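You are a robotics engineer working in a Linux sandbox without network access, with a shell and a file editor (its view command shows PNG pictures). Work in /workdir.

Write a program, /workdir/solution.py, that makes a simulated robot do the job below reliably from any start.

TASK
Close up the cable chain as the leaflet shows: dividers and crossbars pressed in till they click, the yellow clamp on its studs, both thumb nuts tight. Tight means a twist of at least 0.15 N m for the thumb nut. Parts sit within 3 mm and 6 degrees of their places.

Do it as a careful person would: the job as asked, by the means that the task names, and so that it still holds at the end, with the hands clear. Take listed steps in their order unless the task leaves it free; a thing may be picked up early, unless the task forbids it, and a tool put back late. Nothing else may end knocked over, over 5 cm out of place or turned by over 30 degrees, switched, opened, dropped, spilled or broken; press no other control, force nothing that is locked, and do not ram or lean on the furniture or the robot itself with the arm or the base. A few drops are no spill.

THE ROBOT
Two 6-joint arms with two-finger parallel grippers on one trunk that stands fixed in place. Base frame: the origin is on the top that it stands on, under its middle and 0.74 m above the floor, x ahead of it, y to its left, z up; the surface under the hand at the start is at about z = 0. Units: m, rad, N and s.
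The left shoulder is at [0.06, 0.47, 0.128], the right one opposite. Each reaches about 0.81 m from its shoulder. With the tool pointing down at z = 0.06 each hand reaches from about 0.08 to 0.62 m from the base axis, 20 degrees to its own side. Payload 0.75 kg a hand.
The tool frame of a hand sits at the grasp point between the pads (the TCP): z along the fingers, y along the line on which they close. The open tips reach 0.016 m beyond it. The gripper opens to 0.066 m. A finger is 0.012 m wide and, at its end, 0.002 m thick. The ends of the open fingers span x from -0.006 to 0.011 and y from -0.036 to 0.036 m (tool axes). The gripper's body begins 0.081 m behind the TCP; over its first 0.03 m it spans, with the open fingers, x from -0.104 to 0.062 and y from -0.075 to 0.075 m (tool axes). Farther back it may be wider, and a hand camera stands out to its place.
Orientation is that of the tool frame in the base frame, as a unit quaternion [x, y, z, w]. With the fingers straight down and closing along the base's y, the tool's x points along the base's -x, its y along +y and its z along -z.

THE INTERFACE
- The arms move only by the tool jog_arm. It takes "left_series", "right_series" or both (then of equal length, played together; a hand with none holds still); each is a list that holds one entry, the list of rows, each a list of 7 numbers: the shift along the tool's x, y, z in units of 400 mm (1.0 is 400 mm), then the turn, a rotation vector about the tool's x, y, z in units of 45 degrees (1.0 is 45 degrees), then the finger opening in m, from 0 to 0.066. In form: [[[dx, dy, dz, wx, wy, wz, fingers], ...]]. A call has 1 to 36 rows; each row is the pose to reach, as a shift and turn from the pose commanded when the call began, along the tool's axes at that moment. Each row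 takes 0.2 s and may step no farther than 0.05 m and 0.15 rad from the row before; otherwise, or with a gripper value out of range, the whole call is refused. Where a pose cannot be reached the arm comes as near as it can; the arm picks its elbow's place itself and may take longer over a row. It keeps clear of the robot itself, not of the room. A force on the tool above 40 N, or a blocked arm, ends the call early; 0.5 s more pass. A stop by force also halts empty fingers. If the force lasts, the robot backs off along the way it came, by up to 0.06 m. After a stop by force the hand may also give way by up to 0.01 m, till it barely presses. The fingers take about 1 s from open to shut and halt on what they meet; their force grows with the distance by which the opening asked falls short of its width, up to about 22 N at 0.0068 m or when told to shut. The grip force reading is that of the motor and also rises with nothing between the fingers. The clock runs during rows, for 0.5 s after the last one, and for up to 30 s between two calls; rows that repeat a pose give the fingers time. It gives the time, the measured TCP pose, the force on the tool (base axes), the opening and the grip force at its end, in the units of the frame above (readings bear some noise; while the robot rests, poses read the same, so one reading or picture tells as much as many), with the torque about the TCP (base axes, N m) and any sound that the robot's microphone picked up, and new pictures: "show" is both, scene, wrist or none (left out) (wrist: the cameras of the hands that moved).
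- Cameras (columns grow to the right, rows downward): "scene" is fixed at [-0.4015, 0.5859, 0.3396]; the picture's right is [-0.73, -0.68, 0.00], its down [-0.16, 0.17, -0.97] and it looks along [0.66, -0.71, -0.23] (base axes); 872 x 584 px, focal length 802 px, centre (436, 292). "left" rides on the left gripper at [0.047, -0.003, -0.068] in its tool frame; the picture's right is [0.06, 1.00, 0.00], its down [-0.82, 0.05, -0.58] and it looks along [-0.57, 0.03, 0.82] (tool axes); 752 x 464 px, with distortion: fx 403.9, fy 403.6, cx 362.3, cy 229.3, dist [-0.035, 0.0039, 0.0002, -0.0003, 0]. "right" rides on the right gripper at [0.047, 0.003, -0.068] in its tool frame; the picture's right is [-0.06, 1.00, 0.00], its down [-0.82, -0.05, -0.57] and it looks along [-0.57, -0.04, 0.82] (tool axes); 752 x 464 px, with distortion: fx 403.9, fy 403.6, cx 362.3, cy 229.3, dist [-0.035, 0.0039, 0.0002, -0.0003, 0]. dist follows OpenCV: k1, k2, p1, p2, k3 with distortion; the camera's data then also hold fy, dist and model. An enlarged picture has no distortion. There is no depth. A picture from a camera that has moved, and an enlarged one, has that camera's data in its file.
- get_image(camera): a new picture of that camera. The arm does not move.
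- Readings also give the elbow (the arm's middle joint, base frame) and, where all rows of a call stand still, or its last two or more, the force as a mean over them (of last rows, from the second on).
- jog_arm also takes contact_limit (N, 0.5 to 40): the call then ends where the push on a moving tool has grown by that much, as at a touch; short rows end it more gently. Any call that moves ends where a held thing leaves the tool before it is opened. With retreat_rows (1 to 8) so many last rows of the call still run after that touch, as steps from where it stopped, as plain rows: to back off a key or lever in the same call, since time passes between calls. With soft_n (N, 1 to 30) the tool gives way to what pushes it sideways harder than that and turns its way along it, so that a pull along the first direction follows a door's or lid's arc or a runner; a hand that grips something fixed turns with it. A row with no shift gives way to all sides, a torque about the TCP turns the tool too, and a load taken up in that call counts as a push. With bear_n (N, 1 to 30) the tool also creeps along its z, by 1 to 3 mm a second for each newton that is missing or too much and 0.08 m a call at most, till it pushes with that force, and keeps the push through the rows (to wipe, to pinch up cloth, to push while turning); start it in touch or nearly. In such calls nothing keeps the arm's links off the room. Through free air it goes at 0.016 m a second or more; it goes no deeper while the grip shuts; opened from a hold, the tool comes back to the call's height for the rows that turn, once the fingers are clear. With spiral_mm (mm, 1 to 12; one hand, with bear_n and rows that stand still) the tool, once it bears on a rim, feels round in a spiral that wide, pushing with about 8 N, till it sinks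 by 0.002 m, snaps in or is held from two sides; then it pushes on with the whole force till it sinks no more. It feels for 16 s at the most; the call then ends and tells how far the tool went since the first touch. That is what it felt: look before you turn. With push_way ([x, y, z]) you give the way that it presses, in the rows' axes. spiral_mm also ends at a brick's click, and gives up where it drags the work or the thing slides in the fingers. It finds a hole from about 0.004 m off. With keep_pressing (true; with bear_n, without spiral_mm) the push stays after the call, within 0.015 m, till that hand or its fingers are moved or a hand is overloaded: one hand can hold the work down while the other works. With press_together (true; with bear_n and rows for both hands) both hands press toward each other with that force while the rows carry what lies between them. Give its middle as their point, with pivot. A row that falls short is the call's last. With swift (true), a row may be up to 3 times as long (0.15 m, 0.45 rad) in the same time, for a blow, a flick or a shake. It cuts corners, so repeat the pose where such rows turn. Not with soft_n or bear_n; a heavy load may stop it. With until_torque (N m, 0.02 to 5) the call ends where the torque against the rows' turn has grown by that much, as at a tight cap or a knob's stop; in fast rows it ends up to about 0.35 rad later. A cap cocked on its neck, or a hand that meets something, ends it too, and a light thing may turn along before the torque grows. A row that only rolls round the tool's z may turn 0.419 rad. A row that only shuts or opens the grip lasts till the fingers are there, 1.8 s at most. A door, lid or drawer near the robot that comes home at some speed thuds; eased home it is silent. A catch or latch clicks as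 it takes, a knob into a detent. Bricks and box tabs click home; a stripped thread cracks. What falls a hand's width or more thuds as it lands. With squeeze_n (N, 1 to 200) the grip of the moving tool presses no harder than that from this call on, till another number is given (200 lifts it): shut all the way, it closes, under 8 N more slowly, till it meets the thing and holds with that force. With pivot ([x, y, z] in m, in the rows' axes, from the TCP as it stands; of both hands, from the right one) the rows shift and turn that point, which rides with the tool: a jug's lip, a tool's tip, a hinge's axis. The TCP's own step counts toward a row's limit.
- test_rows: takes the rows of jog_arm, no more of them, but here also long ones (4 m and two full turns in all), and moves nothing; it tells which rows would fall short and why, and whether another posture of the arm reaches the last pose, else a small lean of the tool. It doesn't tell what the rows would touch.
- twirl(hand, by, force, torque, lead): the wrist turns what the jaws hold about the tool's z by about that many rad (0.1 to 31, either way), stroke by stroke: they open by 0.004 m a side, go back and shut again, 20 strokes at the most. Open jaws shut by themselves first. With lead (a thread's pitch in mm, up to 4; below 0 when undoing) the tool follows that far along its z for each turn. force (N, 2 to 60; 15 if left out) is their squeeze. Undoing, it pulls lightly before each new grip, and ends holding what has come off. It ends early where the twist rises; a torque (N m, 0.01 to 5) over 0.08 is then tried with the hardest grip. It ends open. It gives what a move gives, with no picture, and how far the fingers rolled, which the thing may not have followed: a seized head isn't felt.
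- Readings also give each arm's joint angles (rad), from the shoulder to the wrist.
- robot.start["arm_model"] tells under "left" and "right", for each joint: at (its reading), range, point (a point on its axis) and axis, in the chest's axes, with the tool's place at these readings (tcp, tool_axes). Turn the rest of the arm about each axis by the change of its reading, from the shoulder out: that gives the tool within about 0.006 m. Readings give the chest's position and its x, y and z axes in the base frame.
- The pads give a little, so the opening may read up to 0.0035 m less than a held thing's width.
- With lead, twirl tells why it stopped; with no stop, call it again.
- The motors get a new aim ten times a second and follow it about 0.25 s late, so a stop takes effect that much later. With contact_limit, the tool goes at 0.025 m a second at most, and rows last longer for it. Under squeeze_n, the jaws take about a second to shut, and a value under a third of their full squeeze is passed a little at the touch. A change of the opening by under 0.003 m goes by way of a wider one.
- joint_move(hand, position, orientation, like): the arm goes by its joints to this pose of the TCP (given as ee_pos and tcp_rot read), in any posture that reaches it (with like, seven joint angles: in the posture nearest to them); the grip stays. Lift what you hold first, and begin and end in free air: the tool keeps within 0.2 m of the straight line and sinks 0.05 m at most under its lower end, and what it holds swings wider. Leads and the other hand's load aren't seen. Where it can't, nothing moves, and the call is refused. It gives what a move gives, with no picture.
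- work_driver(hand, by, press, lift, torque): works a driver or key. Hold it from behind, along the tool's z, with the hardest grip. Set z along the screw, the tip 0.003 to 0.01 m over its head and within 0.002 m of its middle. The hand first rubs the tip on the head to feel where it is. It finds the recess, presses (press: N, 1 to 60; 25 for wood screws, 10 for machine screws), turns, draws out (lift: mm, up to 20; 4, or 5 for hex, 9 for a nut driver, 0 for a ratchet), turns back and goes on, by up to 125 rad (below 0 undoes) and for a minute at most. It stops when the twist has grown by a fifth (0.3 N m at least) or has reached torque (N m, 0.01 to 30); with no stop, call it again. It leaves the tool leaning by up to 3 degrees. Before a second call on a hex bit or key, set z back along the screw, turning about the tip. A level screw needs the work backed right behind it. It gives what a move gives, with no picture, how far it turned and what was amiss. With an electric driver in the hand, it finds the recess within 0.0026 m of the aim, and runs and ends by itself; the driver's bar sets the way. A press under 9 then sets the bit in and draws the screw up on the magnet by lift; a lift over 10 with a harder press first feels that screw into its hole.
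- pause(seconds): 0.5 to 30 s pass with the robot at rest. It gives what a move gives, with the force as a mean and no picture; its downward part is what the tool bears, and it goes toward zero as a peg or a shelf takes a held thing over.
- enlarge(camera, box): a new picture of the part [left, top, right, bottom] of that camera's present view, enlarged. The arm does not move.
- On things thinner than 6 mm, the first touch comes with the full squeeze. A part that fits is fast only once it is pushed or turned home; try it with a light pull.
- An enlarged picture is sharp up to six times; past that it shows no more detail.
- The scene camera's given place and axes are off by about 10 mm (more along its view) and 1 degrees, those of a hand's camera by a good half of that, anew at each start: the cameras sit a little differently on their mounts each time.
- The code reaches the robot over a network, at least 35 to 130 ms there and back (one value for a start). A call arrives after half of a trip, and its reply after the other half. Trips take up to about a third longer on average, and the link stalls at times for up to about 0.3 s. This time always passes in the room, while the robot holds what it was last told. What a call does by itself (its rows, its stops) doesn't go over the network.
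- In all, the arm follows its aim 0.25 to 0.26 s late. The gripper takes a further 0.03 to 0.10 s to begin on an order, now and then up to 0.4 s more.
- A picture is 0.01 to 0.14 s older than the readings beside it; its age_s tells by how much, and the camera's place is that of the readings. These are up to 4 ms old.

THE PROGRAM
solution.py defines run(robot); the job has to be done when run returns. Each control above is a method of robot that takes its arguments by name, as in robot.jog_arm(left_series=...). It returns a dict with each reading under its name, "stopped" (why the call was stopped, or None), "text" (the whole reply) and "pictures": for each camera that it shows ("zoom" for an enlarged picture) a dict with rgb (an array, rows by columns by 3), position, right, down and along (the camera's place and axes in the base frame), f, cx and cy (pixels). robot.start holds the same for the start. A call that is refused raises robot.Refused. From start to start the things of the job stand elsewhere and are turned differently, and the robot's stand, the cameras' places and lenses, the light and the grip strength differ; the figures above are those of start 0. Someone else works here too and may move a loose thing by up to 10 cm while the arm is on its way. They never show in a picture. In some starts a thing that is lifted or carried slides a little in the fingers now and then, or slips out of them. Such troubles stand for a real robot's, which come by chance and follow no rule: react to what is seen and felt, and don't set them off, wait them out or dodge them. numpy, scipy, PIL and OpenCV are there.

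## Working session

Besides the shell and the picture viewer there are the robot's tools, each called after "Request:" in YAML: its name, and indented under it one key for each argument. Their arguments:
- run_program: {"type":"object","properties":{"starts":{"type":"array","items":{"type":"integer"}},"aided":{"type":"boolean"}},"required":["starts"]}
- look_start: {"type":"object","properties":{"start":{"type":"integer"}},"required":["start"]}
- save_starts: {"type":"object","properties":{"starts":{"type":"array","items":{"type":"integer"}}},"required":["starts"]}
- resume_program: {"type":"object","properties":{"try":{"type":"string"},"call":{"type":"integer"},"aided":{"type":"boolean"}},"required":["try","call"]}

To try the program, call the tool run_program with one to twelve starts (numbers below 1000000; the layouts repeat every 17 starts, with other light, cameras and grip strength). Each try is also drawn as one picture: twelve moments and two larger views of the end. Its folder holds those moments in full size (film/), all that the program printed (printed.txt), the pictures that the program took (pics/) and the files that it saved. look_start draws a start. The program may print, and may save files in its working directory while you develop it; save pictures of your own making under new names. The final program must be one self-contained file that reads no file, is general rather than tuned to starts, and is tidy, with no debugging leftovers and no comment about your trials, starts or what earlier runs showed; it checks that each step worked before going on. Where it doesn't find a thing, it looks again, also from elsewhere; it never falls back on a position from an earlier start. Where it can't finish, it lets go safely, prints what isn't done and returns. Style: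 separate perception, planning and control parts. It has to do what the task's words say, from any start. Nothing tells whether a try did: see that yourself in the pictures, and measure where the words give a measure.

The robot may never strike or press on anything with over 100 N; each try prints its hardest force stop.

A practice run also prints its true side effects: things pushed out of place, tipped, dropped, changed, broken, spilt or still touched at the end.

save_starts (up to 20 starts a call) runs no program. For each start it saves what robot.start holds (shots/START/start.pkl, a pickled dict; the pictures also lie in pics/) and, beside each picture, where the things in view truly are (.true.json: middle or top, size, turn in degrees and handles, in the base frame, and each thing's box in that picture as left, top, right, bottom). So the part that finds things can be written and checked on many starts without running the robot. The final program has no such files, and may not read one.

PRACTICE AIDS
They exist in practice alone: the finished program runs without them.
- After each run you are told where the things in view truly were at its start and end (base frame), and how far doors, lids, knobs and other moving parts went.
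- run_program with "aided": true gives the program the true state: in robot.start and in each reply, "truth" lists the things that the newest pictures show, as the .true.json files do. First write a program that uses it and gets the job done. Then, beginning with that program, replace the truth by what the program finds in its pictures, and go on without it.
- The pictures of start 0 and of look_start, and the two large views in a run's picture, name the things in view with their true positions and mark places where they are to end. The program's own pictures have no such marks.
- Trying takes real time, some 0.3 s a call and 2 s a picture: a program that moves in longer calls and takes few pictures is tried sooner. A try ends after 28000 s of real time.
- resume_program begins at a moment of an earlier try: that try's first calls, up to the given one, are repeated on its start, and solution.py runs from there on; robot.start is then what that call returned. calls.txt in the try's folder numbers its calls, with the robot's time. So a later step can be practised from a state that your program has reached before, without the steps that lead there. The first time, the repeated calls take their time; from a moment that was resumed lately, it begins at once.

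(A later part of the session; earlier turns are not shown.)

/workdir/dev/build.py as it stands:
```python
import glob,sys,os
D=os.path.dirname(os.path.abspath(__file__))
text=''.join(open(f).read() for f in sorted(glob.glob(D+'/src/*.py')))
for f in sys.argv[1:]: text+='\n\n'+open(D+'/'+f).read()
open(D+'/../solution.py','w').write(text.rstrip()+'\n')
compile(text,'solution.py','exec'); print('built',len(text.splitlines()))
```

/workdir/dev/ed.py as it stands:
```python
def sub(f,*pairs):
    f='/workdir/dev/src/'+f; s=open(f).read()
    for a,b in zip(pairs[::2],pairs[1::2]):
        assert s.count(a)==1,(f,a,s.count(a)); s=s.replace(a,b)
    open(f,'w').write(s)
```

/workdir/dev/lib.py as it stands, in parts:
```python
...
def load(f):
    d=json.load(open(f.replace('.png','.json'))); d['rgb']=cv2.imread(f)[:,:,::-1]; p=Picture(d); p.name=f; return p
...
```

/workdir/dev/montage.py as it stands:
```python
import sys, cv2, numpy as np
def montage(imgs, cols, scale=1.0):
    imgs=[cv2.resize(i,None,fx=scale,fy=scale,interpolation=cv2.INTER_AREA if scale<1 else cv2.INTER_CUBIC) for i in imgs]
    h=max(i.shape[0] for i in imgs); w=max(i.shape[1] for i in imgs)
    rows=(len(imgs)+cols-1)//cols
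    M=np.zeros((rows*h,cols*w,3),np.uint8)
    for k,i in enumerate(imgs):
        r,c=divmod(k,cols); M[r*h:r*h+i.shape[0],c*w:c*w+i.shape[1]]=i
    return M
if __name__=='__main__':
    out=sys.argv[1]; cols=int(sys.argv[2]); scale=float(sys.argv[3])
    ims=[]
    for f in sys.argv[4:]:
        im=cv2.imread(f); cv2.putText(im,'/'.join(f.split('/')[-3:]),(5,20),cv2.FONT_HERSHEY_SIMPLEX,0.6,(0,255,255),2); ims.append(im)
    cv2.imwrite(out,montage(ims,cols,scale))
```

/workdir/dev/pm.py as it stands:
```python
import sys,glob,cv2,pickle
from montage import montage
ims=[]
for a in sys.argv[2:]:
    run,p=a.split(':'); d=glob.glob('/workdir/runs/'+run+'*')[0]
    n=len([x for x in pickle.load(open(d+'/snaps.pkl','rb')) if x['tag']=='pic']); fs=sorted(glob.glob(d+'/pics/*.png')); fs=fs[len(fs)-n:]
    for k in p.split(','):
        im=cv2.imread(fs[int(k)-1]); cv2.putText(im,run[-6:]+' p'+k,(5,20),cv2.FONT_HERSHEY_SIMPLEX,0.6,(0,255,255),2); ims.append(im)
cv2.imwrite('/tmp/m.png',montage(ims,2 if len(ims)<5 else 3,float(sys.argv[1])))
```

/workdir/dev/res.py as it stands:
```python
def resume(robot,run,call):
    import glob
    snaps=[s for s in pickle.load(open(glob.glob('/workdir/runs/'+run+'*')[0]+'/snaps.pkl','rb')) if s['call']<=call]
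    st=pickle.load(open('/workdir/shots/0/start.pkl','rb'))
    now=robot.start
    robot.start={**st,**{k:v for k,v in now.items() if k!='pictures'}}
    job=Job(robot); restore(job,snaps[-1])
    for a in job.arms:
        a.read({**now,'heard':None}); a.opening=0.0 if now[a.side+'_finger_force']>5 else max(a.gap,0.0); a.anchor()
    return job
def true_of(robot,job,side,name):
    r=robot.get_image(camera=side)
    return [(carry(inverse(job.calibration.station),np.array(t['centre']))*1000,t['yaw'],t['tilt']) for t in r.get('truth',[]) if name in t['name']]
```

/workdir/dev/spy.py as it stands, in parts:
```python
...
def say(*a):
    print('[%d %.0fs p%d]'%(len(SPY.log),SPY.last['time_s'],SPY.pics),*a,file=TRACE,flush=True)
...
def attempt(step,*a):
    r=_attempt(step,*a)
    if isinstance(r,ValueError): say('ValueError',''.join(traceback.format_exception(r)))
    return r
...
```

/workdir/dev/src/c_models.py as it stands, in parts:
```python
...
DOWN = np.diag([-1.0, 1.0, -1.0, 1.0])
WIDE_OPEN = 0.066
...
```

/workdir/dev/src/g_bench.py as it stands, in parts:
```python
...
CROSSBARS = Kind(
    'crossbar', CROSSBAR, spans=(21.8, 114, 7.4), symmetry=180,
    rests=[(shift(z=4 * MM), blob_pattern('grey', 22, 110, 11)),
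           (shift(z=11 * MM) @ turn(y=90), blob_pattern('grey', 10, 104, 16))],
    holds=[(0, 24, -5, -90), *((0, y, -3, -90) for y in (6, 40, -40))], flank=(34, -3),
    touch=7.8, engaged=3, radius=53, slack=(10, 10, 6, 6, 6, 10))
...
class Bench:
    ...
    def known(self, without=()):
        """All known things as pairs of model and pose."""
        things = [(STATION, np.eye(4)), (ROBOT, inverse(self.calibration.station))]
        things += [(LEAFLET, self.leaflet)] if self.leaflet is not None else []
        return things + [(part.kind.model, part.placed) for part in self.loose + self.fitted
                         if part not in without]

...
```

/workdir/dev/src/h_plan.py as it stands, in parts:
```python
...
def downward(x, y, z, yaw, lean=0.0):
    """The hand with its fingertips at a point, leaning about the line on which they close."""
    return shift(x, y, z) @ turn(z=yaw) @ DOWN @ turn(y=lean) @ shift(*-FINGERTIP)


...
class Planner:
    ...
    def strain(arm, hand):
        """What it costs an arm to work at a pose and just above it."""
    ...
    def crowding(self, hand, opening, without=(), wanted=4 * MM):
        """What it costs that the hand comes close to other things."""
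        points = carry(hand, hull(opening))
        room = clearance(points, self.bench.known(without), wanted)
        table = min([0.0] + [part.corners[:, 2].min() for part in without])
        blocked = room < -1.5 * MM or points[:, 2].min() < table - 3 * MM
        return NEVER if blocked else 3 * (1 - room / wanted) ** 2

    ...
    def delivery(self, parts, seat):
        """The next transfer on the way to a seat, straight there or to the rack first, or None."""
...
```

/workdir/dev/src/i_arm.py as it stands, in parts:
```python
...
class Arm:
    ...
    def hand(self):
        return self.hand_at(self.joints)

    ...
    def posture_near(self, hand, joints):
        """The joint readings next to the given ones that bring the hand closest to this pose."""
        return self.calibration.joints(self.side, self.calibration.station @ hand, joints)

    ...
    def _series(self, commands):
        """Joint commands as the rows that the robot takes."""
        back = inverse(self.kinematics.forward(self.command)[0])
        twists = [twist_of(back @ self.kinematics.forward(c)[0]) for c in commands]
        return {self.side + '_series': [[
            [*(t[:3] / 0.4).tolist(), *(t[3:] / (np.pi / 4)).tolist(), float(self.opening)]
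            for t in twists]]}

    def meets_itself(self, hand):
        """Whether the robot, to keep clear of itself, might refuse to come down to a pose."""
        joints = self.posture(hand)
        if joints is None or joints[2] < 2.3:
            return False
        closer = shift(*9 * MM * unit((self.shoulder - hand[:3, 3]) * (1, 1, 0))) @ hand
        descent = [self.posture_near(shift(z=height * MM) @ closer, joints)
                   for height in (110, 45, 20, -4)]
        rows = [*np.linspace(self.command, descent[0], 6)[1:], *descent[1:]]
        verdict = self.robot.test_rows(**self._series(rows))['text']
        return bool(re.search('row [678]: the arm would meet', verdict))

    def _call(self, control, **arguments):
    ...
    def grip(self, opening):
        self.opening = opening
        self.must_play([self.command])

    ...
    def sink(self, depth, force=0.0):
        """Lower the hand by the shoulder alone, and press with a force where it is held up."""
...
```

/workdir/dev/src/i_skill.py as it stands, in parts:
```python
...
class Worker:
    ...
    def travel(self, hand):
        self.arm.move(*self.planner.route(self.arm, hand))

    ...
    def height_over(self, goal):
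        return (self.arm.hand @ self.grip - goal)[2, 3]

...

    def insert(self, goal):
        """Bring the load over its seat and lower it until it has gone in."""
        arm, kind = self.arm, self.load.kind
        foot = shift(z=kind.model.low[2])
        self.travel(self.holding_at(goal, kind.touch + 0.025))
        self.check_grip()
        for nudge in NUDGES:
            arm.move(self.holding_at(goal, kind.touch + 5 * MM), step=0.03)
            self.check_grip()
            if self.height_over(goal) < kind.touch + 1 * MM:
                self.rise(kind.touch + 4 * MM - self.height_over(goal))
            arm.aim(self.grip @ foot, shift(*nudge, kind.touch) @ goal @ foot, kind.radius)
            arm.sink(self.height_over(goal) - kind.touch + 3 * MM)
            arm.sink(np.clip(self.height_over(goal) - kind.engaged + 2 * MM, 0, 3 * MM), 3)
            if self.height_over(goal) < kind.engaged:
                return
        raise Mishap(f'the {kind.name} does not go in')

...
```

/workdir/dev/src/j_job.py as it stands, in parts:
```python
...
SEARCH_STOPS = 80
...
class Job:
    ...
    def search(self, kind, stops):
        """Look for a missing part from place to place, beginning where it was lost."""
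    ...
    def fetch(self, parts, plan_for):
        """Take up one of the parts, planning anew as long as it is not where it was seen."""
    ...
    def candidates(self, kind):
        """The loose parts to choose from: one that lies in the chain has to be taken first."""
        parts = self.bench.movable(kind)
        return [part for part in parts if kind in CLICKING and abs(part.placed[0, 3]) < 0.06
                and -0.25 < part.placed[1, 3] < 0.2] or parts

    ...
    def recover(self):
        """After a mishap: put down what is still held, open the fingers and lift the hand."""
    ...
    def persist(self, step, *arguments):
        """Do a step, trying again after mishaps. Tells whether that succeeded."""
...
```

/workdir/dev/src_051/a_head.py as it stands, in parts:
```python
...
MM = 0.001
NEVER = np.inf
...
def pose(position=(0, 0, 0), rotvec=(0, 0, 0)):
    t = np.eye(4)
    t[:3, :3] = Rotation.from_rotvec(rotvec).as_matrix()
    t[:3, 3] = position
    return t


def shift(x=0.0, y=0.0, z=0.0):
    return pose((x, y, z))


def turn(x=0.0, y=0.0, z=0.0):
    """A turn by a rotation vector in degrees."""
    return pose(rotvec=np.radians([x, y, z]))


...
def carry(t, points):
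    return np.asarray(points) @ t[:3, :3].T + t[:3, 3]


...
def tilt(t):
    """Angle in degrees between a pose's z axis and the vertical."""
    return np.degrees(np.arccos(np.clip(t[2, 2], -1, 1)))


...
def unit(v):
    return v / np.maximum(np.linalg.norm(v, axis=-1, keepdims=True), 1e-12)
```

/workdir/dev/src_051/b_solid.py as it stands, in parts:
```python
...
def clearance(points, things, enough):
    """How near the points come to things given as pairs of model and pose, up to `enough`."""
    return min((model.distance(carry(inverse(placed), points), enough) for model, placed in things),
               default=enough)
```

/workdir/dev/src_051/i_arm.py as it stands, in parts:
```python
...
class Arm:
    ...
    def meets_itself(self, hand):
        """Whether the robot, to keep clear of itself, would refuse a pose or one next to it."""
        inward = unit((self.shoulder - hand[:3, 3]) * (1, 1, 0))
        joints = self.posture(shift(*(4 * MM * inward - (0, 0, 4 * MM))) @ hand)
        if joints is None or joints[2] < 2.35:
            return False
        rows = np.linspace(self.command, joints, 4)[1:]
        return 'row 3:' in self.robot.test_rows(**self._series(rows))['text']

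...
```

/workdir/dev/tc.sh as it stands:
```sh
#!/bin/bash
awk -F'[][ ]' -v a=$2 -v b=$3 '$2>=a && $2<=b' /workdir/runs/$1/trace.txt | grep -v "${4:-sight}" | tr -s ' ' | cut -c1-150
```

```bash
cd /workdir/dev; cat > _e.py <<'E'
from ed import sub
sub('i_arm.py',
'''        """Whether the robot, to keep clear of itself, might refuse to come down to a pose."""
''','''        """Whether the robot, to keep clear of itself, would refuse a pose or one next to it."""
''',
'''        closer = shift(*9 * MM * unit((self.shoulder - hand[:3, 3]) * (1, 1, 0))) @ hand
        descent = [self.posture_near(shift(z=height * MM) @ closer, joints)
                   for height in (110, 45, 20, -4)]
        rows = [*np.linspace(self.command, descent[0], 6)[1:], *descent[1:]]
        verdict = self.robot.test_rows(**self._series(rows))['text']
        return bool(re.search('row [678]: the arm would meet', verdict))
''','''        inward = unit((self.shoulder - hand[:3, 3]) * (1, 1, 0))
        joints = self.posture_near(shift(*(9 * inward - (0, 0, 4)) * MM) @ hand, joints)
        verdict = self.robot.test_rows(**self._series(np.linspace(self.command, joints, 4)[1:]))
        return bool(re.search('no clear posture|row 3: the arm would meet', verdict['text']))
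''')
sub('i_skill.py',
'''    def insert(self, goal):''','''    def sinks_in(self, goal):
        """Lower the load gently for as long as it gives way. Tells whether it has gone in."""
        kind, before = self.load.kind, NEVER
        self.arm.sink(self.height_over(goal) - kind.touch + 3 * MM)
        while (height := self.height_over(goal)) < before - 0.8 * MM:
            self.arm.sink(np.clip(height - kind.engaged + 2 * MM, 0, 3 * MM), 3)
            if self.height_over(goal) < kind.engaged:
                return True
            before = height
        return False

    def insert(self, goal):''',
'''            arm.sink(self.height_over(goal) - kind.touch + 3 * MM)
            arm.sink(np.clip(self.height_over(goal) - kind.engaged + 2 * MM, 0, 3 * MM), 3)
            if self.height_over(goal) < kind.engaged:
                return
''','''            if self.sinks_in(goal):
                return
''')
E
python3 _e.py
cat > d2.py <<'E'
TRIES=8; SEARCH_STOPS=12; LIMIT=2600
def truth_say(job,side,name):
    say('TRUTH',[(p.round(),y,t) for p,y,t in true_of(SPY,job,side,name) if abs(p[2]-50)>3 or abs(p[0])>4 or t>3][:3])
def drop(job,kind,seat,rng):
    U=rng.uniform
    w,plan=job.fetch(job.candidates(kind),lambda ps: job.planner.delivery(ps,seat)); a=w.arm
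    s=1 if a.side=='left' else -1
    for _ in range(200):
        at=(U(-.12,.06),U(-.05,.26)*s,U(.075,.12))
        h=shift(*at)@turn(z=U(0,360))@turn(x=rng.choice([U(0,25),U(35,55),U(35,55)]))@downward(0,0,0,0,U(-20,20))
        if job.planner.strain(a,h)<2 and job.planner.crowding(h,.066,wanted=.02)<.1 and clearance(carry(h@w.grip,kind.model.surface),job.bench.known(),.01)>.008: break
    w.travel(h); a.grip(WIDE_OPEN); say(' DROPPED at',a.fingertips*1000,'tilt %.0f'%tilt(h@DOWN)); job.recover(); truth_say(job,a.side,'cross' if kind is CROSSBARS else 'clamp')
def go(robot):
    job=resume(robot,RUN,CALL); rng=np.random.default_rng(SEED)
    for kind,n in DROPS:
        for seat in job.open_seats[kind][:n]:
            if attempt(drop,job,kind,seat,rng): attempt(job.recover)
            print(job.persist(job.fit_part,kind,seat))
E
grep -h "===== cro.*-150\|===== cla" ../runs/049_start218/trace.txt ../runs/049_start224/trace.txt
echo "RUN,CALL,SEED,DROPS='049_start218',140,1,[(CROSSBARS,5),(CLAMPS,1)]" > p.py
```

```text
[146 244s p37] ===== crossbar [   0. -150.   50.]
[328 511s p70] ===== clamp [   0. -215.   25.]
[156 244s p37] ===== crossbar [   0. -150.   50.]
[331 476s p69] ===== clamp [   0. -215.   25.]
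```

```bash
cd /workdir/dev; echo "RUN,CALL,SEED,DROPS='049_start218',146,1,[(CROSSBARS,5),(CLAMPS,1)]" > p.py; python3 build.py spy.py res.py d2.py p.py
```

```text
built 2569
```

Request:
resume_program:
  try: "049_start218"
  call: 146
  aided: true

```text
start 218: the program ran to its end; ended at 1023 s after 467 calls; force stops 0; side effects: none; picture: runs/057_start218/film.png
truly, at the start (base frame, m): hose clamp middle [0.135, -0.265, 0.009], turned -175.0 degrees; hose divider middle [0.255, 0.035, 0.026], turned 0.0 degrees; hose divider middle [0.255, -0.009, 0.026], turned 0.0 degrees; hose divider middle [0.255, -0.053, 0.026], turned 0.0 degrees; hose divider middle [0.255, -0.097, 0.026], turned 0.0 degrees; hose divider middle [0.255, -0.141, 0.026], turned 0.0 degrees; hose divider middle [0.255, -0.185, 0.026], turned 0.0 degrees; crossbar middle [0.218, 0.173, 0.004], turned 27.0 degrees; crossbar middle [0.298, 0.258, 0.012], turned 0.0 degrees; crossbar middle [0.35, 0.252, 0.012], turned 1.0 degrees; crossbar middle [0.402, 0.258, 0.012], turned -1.0 degrees; crossbar middle [0.539, 0.203, 0.004], turned 14.0 degrees; thumb nut middle [0.374, -0.464, 0.008], turned 135.0 degrees; thumb nut middle [0.178, -0.124, 0.008], turned 106.0 degrees; cable chain leaflet middle [0.634, -0.1, 0.133], turned -84.0 degrees
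truly, at the end (base frame, m): hose clamp middle [0.406, -0.289, 0.025], turned 90.0 degrees; hose divider middle [0.422, 0.015, 0.023], turned -90.0 degrees; hose divider middle [0.388, 0.015, 0.023], turned 90.0 degrees; hose divider middle [0.388, -0.225, 0.023], turned -90.0 degrees; hose divider middle [0.422, -0.105, 0.023], turned 90.0 degrees; hose divider middle [0.388, -0.105, 0.023], turned -90.0 degrees; hose divider middle [0.422, -0.225, 0.023], turned -90.0 degrees; crossbar middle [0.405, -0.225, 0.05], turned 90.0 degrees; crossbar middle [0.405, -0.165, 0.05], turned 90.0 degrees; crossbar middle [0.367, 0.202, 0.004], turned 88.0 degrees; crossbar middle [0.291, 0.129, 0.011], turned 90.0 degrees; crossbar middle [0.405, -0.105, 0.05], turned -90.0 degrees; thumb nut middle [0.374, -0.464, 0.008], turned 135.0 degrees; thumb nut middle [0.178, -0.124, 0.008], turned 106.0 degrees; cable chain leaflet middle [0.634, -0.1, 0.133], turned -84.0 degrees
True
True
a crossbar is not where it was
the fingers do not get around the crossbar
the fingers do not get around the crossbar
True
the fingers do not get around the crossbar
the fingers do not get around the crossbar
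the fingers do not get around the crossbar
the fingers do not get around the crossbar
the fingers do not get around the crossbar
the fingers do not get around the crossbar
the fingers do not get around the crossbar
the fingers do not get around the crossbar
the fingers do not get around the crossbar
False
the fingers do not get around the crossbar
the fingers do not get around the crossbar
the fingers do not get around the crossbar
the fingers do not get around the crossbar
the fingers do not get around the crossbar
the fingers do not get around the crossbar
the fingers do not get around the crossbar
the fingers do not get around the crossbar
the fingers do not get around the crossbar
False
True
calls 467 pics 87 cpu 120
```

```bash
cd /workdir/dev; cat > ev2.sh <<'E'
grep -h "=====\|DROPPED\|TRUTH\|MISHAP\|found\|SEARCH\|TOOK\|OVERTURNED\|heard\|Error\|left the tool\|force\|reach" /workdir/runs/$1*/trace.txt | tr -s ' ' | sed 's/array//g; s/\[ /[/g' | cut -c1-${2:-130}
E
chmod +x ev2.sh; ./ev2.sh 057
```

```text
[13 271s p2] DROPPED at [-28.5 -244.2 84. ] tilt 8
[18 274s p3] TRUTH [(([-13., -250., 29.]), -122.0, 0), (([-116., 336., 12.]), 0.0, 0), (([-64., 330., 12.]), 1.0, 0)]
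[18 274s p3] ===== crossbar [0. -150. 50.]
[18 274s p3] SEARCH crossbar [-28.5 -244.2 84. ]
[22 294s p5] found crossbar [-11.8 -253.7 28.9 -1.6 0.3 57.6] tilt 2
[48 330s p10] ! heard: snap
[60 358s p12] DROPPED at [-114.6 182.8 98.3] tilt 43
[64 361s p13] TRUTH [(([-116., 336., 12.]), 0.0, 0), (([-64., 330., 12.]), 1.0, 0), (([-121., 206., 11.]), 90.0, 90)]
[64 361s p13] ===== crossbar [0. -90. 50.]
[64 361s p13] SEARCH crossbar [-114.6 182.8 98.3]
[67 372s p14] found crossbar [-111.8 200.3 22.1 78.9 49.2 -94. ] tilt 80
[110 449s p22] ! heard: snap
[122 478s p24] DROPPED at [-10.2 234. 73.7] tilt 48
[127 482s p25] TRUTH [(([-46., 280., 3.]), 88.0, 0), (([-121., 206., 11.]), 90.0, 90), (([126., 283., 2.]), 14.0, 0)]
[127 482s p25] ===== crossbar [0. -30. 50.]
[127 482s p25] SEARCH crossbar [-10.2 234. 73.7]
[130 499s p26] found crossbar [-37.8 277.1 5. -0.7 -1.9 -91.6] tilt 2
[130 499s p26] found crossbar [-44.4 265.1 57.9 -1. 1. -91.2] tilt 1
[132 507s p27] MISHAP a crossbar is not where it was
[135 512s p27] ===== crossbar [0. -30. 50.]
[142 523s p29] MISHAP the fingers do not get around the crossbar
[146 527s p29] ===== crossbar [0. -30. 50.]
[153 544s p31] MISHAP the fingers do not get around the crossbar
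[157 549s p31] ===== crossbar [0. -30. 50.]
[200 618s p39] ! heard: snap
[209 632s p41] MISHAP the fingers do not get around the crossbar
[213 636s p41] ===== crossbar [0. 30. 50.]
[220 650s p43] MISHAP the fingers do not get around the crossbar
[224 655s p43] ===== crossbar [0. 30. 50.]
[231 670s p45] MISHAP the fingers do not get around the crossbar
[235 674s p45] ===== crossbar [0. 30. 50.]
[242 689s p47] MISHAP the fingers do not get around the crossbar
[246 694s p47] ===== crossbar [0. 30. 50.]
[253 704s p49] MISHAP the fingers do not get around the crossbar
[257 709s p49] ===== crossbar [0. 30. 50.]
[264 725s p51] MISHAP the fingers do not get around the crossbar
[268 730s p51] ===== crossbar [0. 30. 50.]
[275 741s p53] MISHAP the fingers do not get around the crossbar
[279 746s p53] ===== crossbar [0. 30. 50.]
[286 758s p55] MISHAP the fingers do not get around the crossbar
[290 763s p55] ===== crossbar [0. 30. 50.]
[297 775s p57] MISHAP the fingers do not get around the crossbar
[308 788s p59] MISHAP the fingers do not get around the crossbar
[312 792s p59] ===== crossbar [0. 90. 50.]
[319 805s p61] MISHAP the fingers do not get around the crossbar
[323 809s p61] ===== crossbar [0. 90. 50.]
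[330 816s p63] MISHAP the fingers do not get around the crossbar
[334 821s p63] ===== crossbar [0. 90. 50.]
[341 828s p65] MISHAP the fingers do not get around the crossbar
[345 833s p65] ===== crossbar [0. 90. 50.]
[352 846s p67] MISHAP the fingers do not get around the crossbar
[356 850s p67] ===== crossbar [0. 90. 50.]
[363 857s p69] MISHAP the fingers do not get around the crossbar
[367 862s p69] ===== crossbar [0. 90. 50.]
[374 870s p71] MISHAP the fingers do not get around the crossbar
[378 874s p71] ===== crossbar [0. 90. 50.]
[385 887s p73] MISHAP the fingers do not get around the crossbar
[389 892s p73] ===== crossbar [0. 90. 50.]
[396 899s p75] MISHAP the fingers do not get around the crossbar
[414 935s p77] DROPPED at [-74.9 -209.8 95.6] tilt 52
[418 938s p78] TRUTH [(([-126., -259., 13.]), -140.0, 90)]
[418 938s p78] ===== clamp [0. -215. 25.]
[418 938s p78] SEARCH clamp [-74.9 -209.8 95.6]
[420 941s p79] found clamp [-125. -260.8 12.1 -20.5 88.5 21.2] tilt 90
[422 941s p79] approach right cost 0.0 margin 6 final False part [-125. -260.8 12.1] hold [3. 49. -0.] OVERTURNED
[435 973s p81] TOOK OVER gap 23.3 17.6 [0.7 1.7 -1.4 -0.3 0.2 0.5] [0.9 0.2 1.6 0.6 0.9 -2.6] [1.1 0.1 1.7 0.6 0.7 -2.4]
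```

```bash
cd /workdir/dev; python3 pm.py 0.9 057_start218:14,26,29,41; ./tc.sh 057_start218 135 143 "sight\|NONE"
```

```text
[135 512s p27] ===== crossbar [ 0. -30. 50.]
[135 512s p27] approach left cost 4.3 margin 6 final False part [-37.8 277.1 5. ] hold [-0. 24. -5.] yaw 178>0 lean 0
[136 518s p27] move l off [ 2.6 -2.6 -1. ] bias [-1. 1. 2. -2. 2. 1.]
[137 518s p28] fit crossbar 0.90 223 at [-36.5 277.7 4.2] change [-0.6 1.3 -0.8 -1.8 1.6 0. ]
[138 519s p28] move l off [ 1.7 0.6 -0.9] bias [-0. -1. 5. -2. 0. 1.]
[139 519s p29] fit crossbar 0.77 349 at [-37.8 277.6 4.2] change [ 0.1 -1.3 -0.1 1. 0.4 -0. ]
[140 521s p29] move l off [0.9 1. 8. ] bias [ 1. 5. 5. -2. -3. 0.]
[141 522s p29] sink 9.0 0N tips [-12.7 278. 8.3] F [-7.4 5. 19.4]
[142 523s p29] MISHAP the fingers do not get around the crossbar
[142 523s p29] RECOVER
```

View /tmp/m.png

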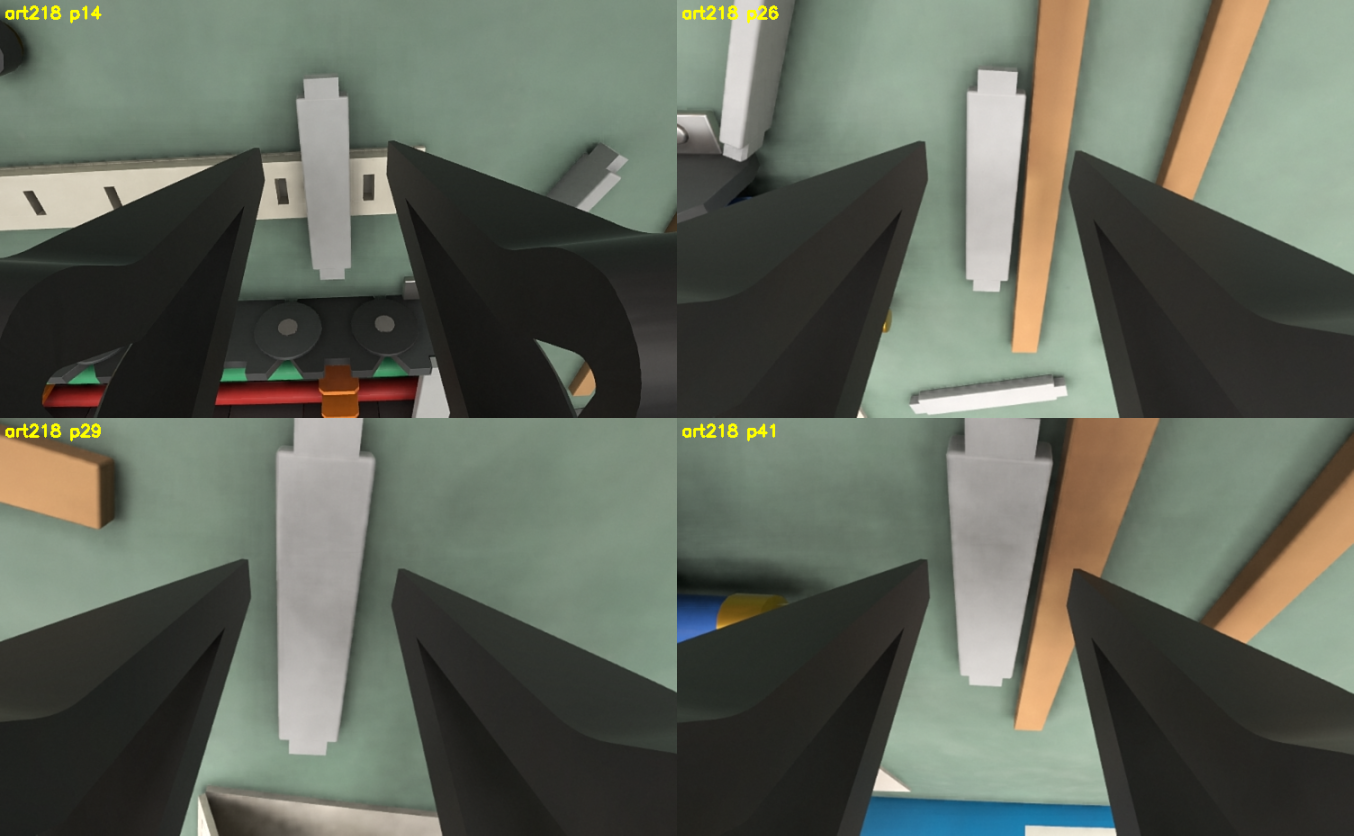

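```bash
cd /workdir/dev; ls; wc -l src/*.py; cat p.py; cat m1.py; cat d2.py
```

```text
_e.py
ap.sh
ba.py
ba0.pkl
ba1.pkl
base.py
bp.py
build.py
cov.py
d1.py
d2.py
e1.py
e10.py
e11.py
e12.py
e13.py
e2.py
e3.py
e4.py
e5.py
e6.py
e7.py
e8.py
e9.py
ed.py
ev.py
ev2.sh
fing.py
geo.py
kin0.py
lags.py
lay.py
lg.py
lib.py
m1.py
montage.py
p.py
plot.py
pm.py
res.py
rp.py
s1.py
sl.py
spy.py
src
src_035
src_038
src_039
src_046
src_051
src_old
sv.py
t1.py
t10.py
t11.py
t12.py
t13.py
t14.py
t15.py
t16.py
t17.py
t18.py
t19.py
t2.py
t20.py
t21.py
t22.py
t23.py
t24.py
t25.py
t26.py
t27.py
t3.py
t30.py
t31.py
t32.py
t33.py
t34.py
t35.py
t36.py
t37.py
t4.py
t40.py
t41.py
t42.py
t43.py
t44.py
t45.py
t46.py
t47.py
t48.py
t5.py
t50.py
t51.py
t52.py
t53.py
t6.py
t7.py
t8.py
t9.py
tc.sh
x1.py
x2.py
    89 src/a_head.py
   108 src/b_solid.py
   143 src/c_models.py
   264 src/d_vision.py
    97 src/e_calibration.py
   227 src/f_find.py
   308 src/g_bench.py
   362 src/h_plan.py
   259 src/i_arm.py
   294 src/i_skill.py
   284 src/j_job.py
  2435 total
RUN,CALL,SEED,DROPS='049_start218',146,1,[(CROSSBARS,5),(CLAMPS,1)]
TRIES=4
SEARCH_STOPS=12
TRIES=8; SEARCH_STOPS=12; LIMIT=2600
def truth_say(job,side,name):
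    say('TRUTH',[(p.round(),y,t) for p,y,t in true_of(SPY,job,side,name) if abs(p[2]-50)>3 or abs(p[0])>4 or t>3][:3])
def drop(job,kind,seat,rng):
    U=rng.uniform
    w,plan=job.fetch(job.candidates(kind),lambda ps: job.planner.delivery(ps,seat)); a=w.arm
    s=1 if a.side=='left' else -1
    for _ in range(200):
        at=(U(-.12,.06),U(-.05,.26)*s,U(.075,.12))
        h=shift(*at)@turn(z=U(0,360))@turn(x=rng.choice([U(0,25),U(35,55),U(35,55)]))@downward(0,0,0,0,U(-20,20))
        if job.planner.strain(a,h)<2 and job.planner.crowding(h,.066,wanted=.02)<.1 and clearance(carry(h@w.grip,kind.model.surface),job.bench.known(),.01)>.008: break
    w.travel(h); a.grip(WIDE_OPEN); say(' DROPPED at',a.fingertips*1000,'tilt %.0f'%tilt(h@DOWN)); job.recover(); truth_say(job,a.side,'cross' if kind is CROSSBARS else 'clamp')
def go(robot):
    job=resume(robot,RUN,CALL); rng=np.random.default_rng(SEED)
    for kind,n in DROPS:
        for seat in job.open_seats[kind][:n]:
            if attempt(drop,job,kind,seat,rng): attempt(job.recover)
            print(job.persist(job.fit_part,kind,seat))
```

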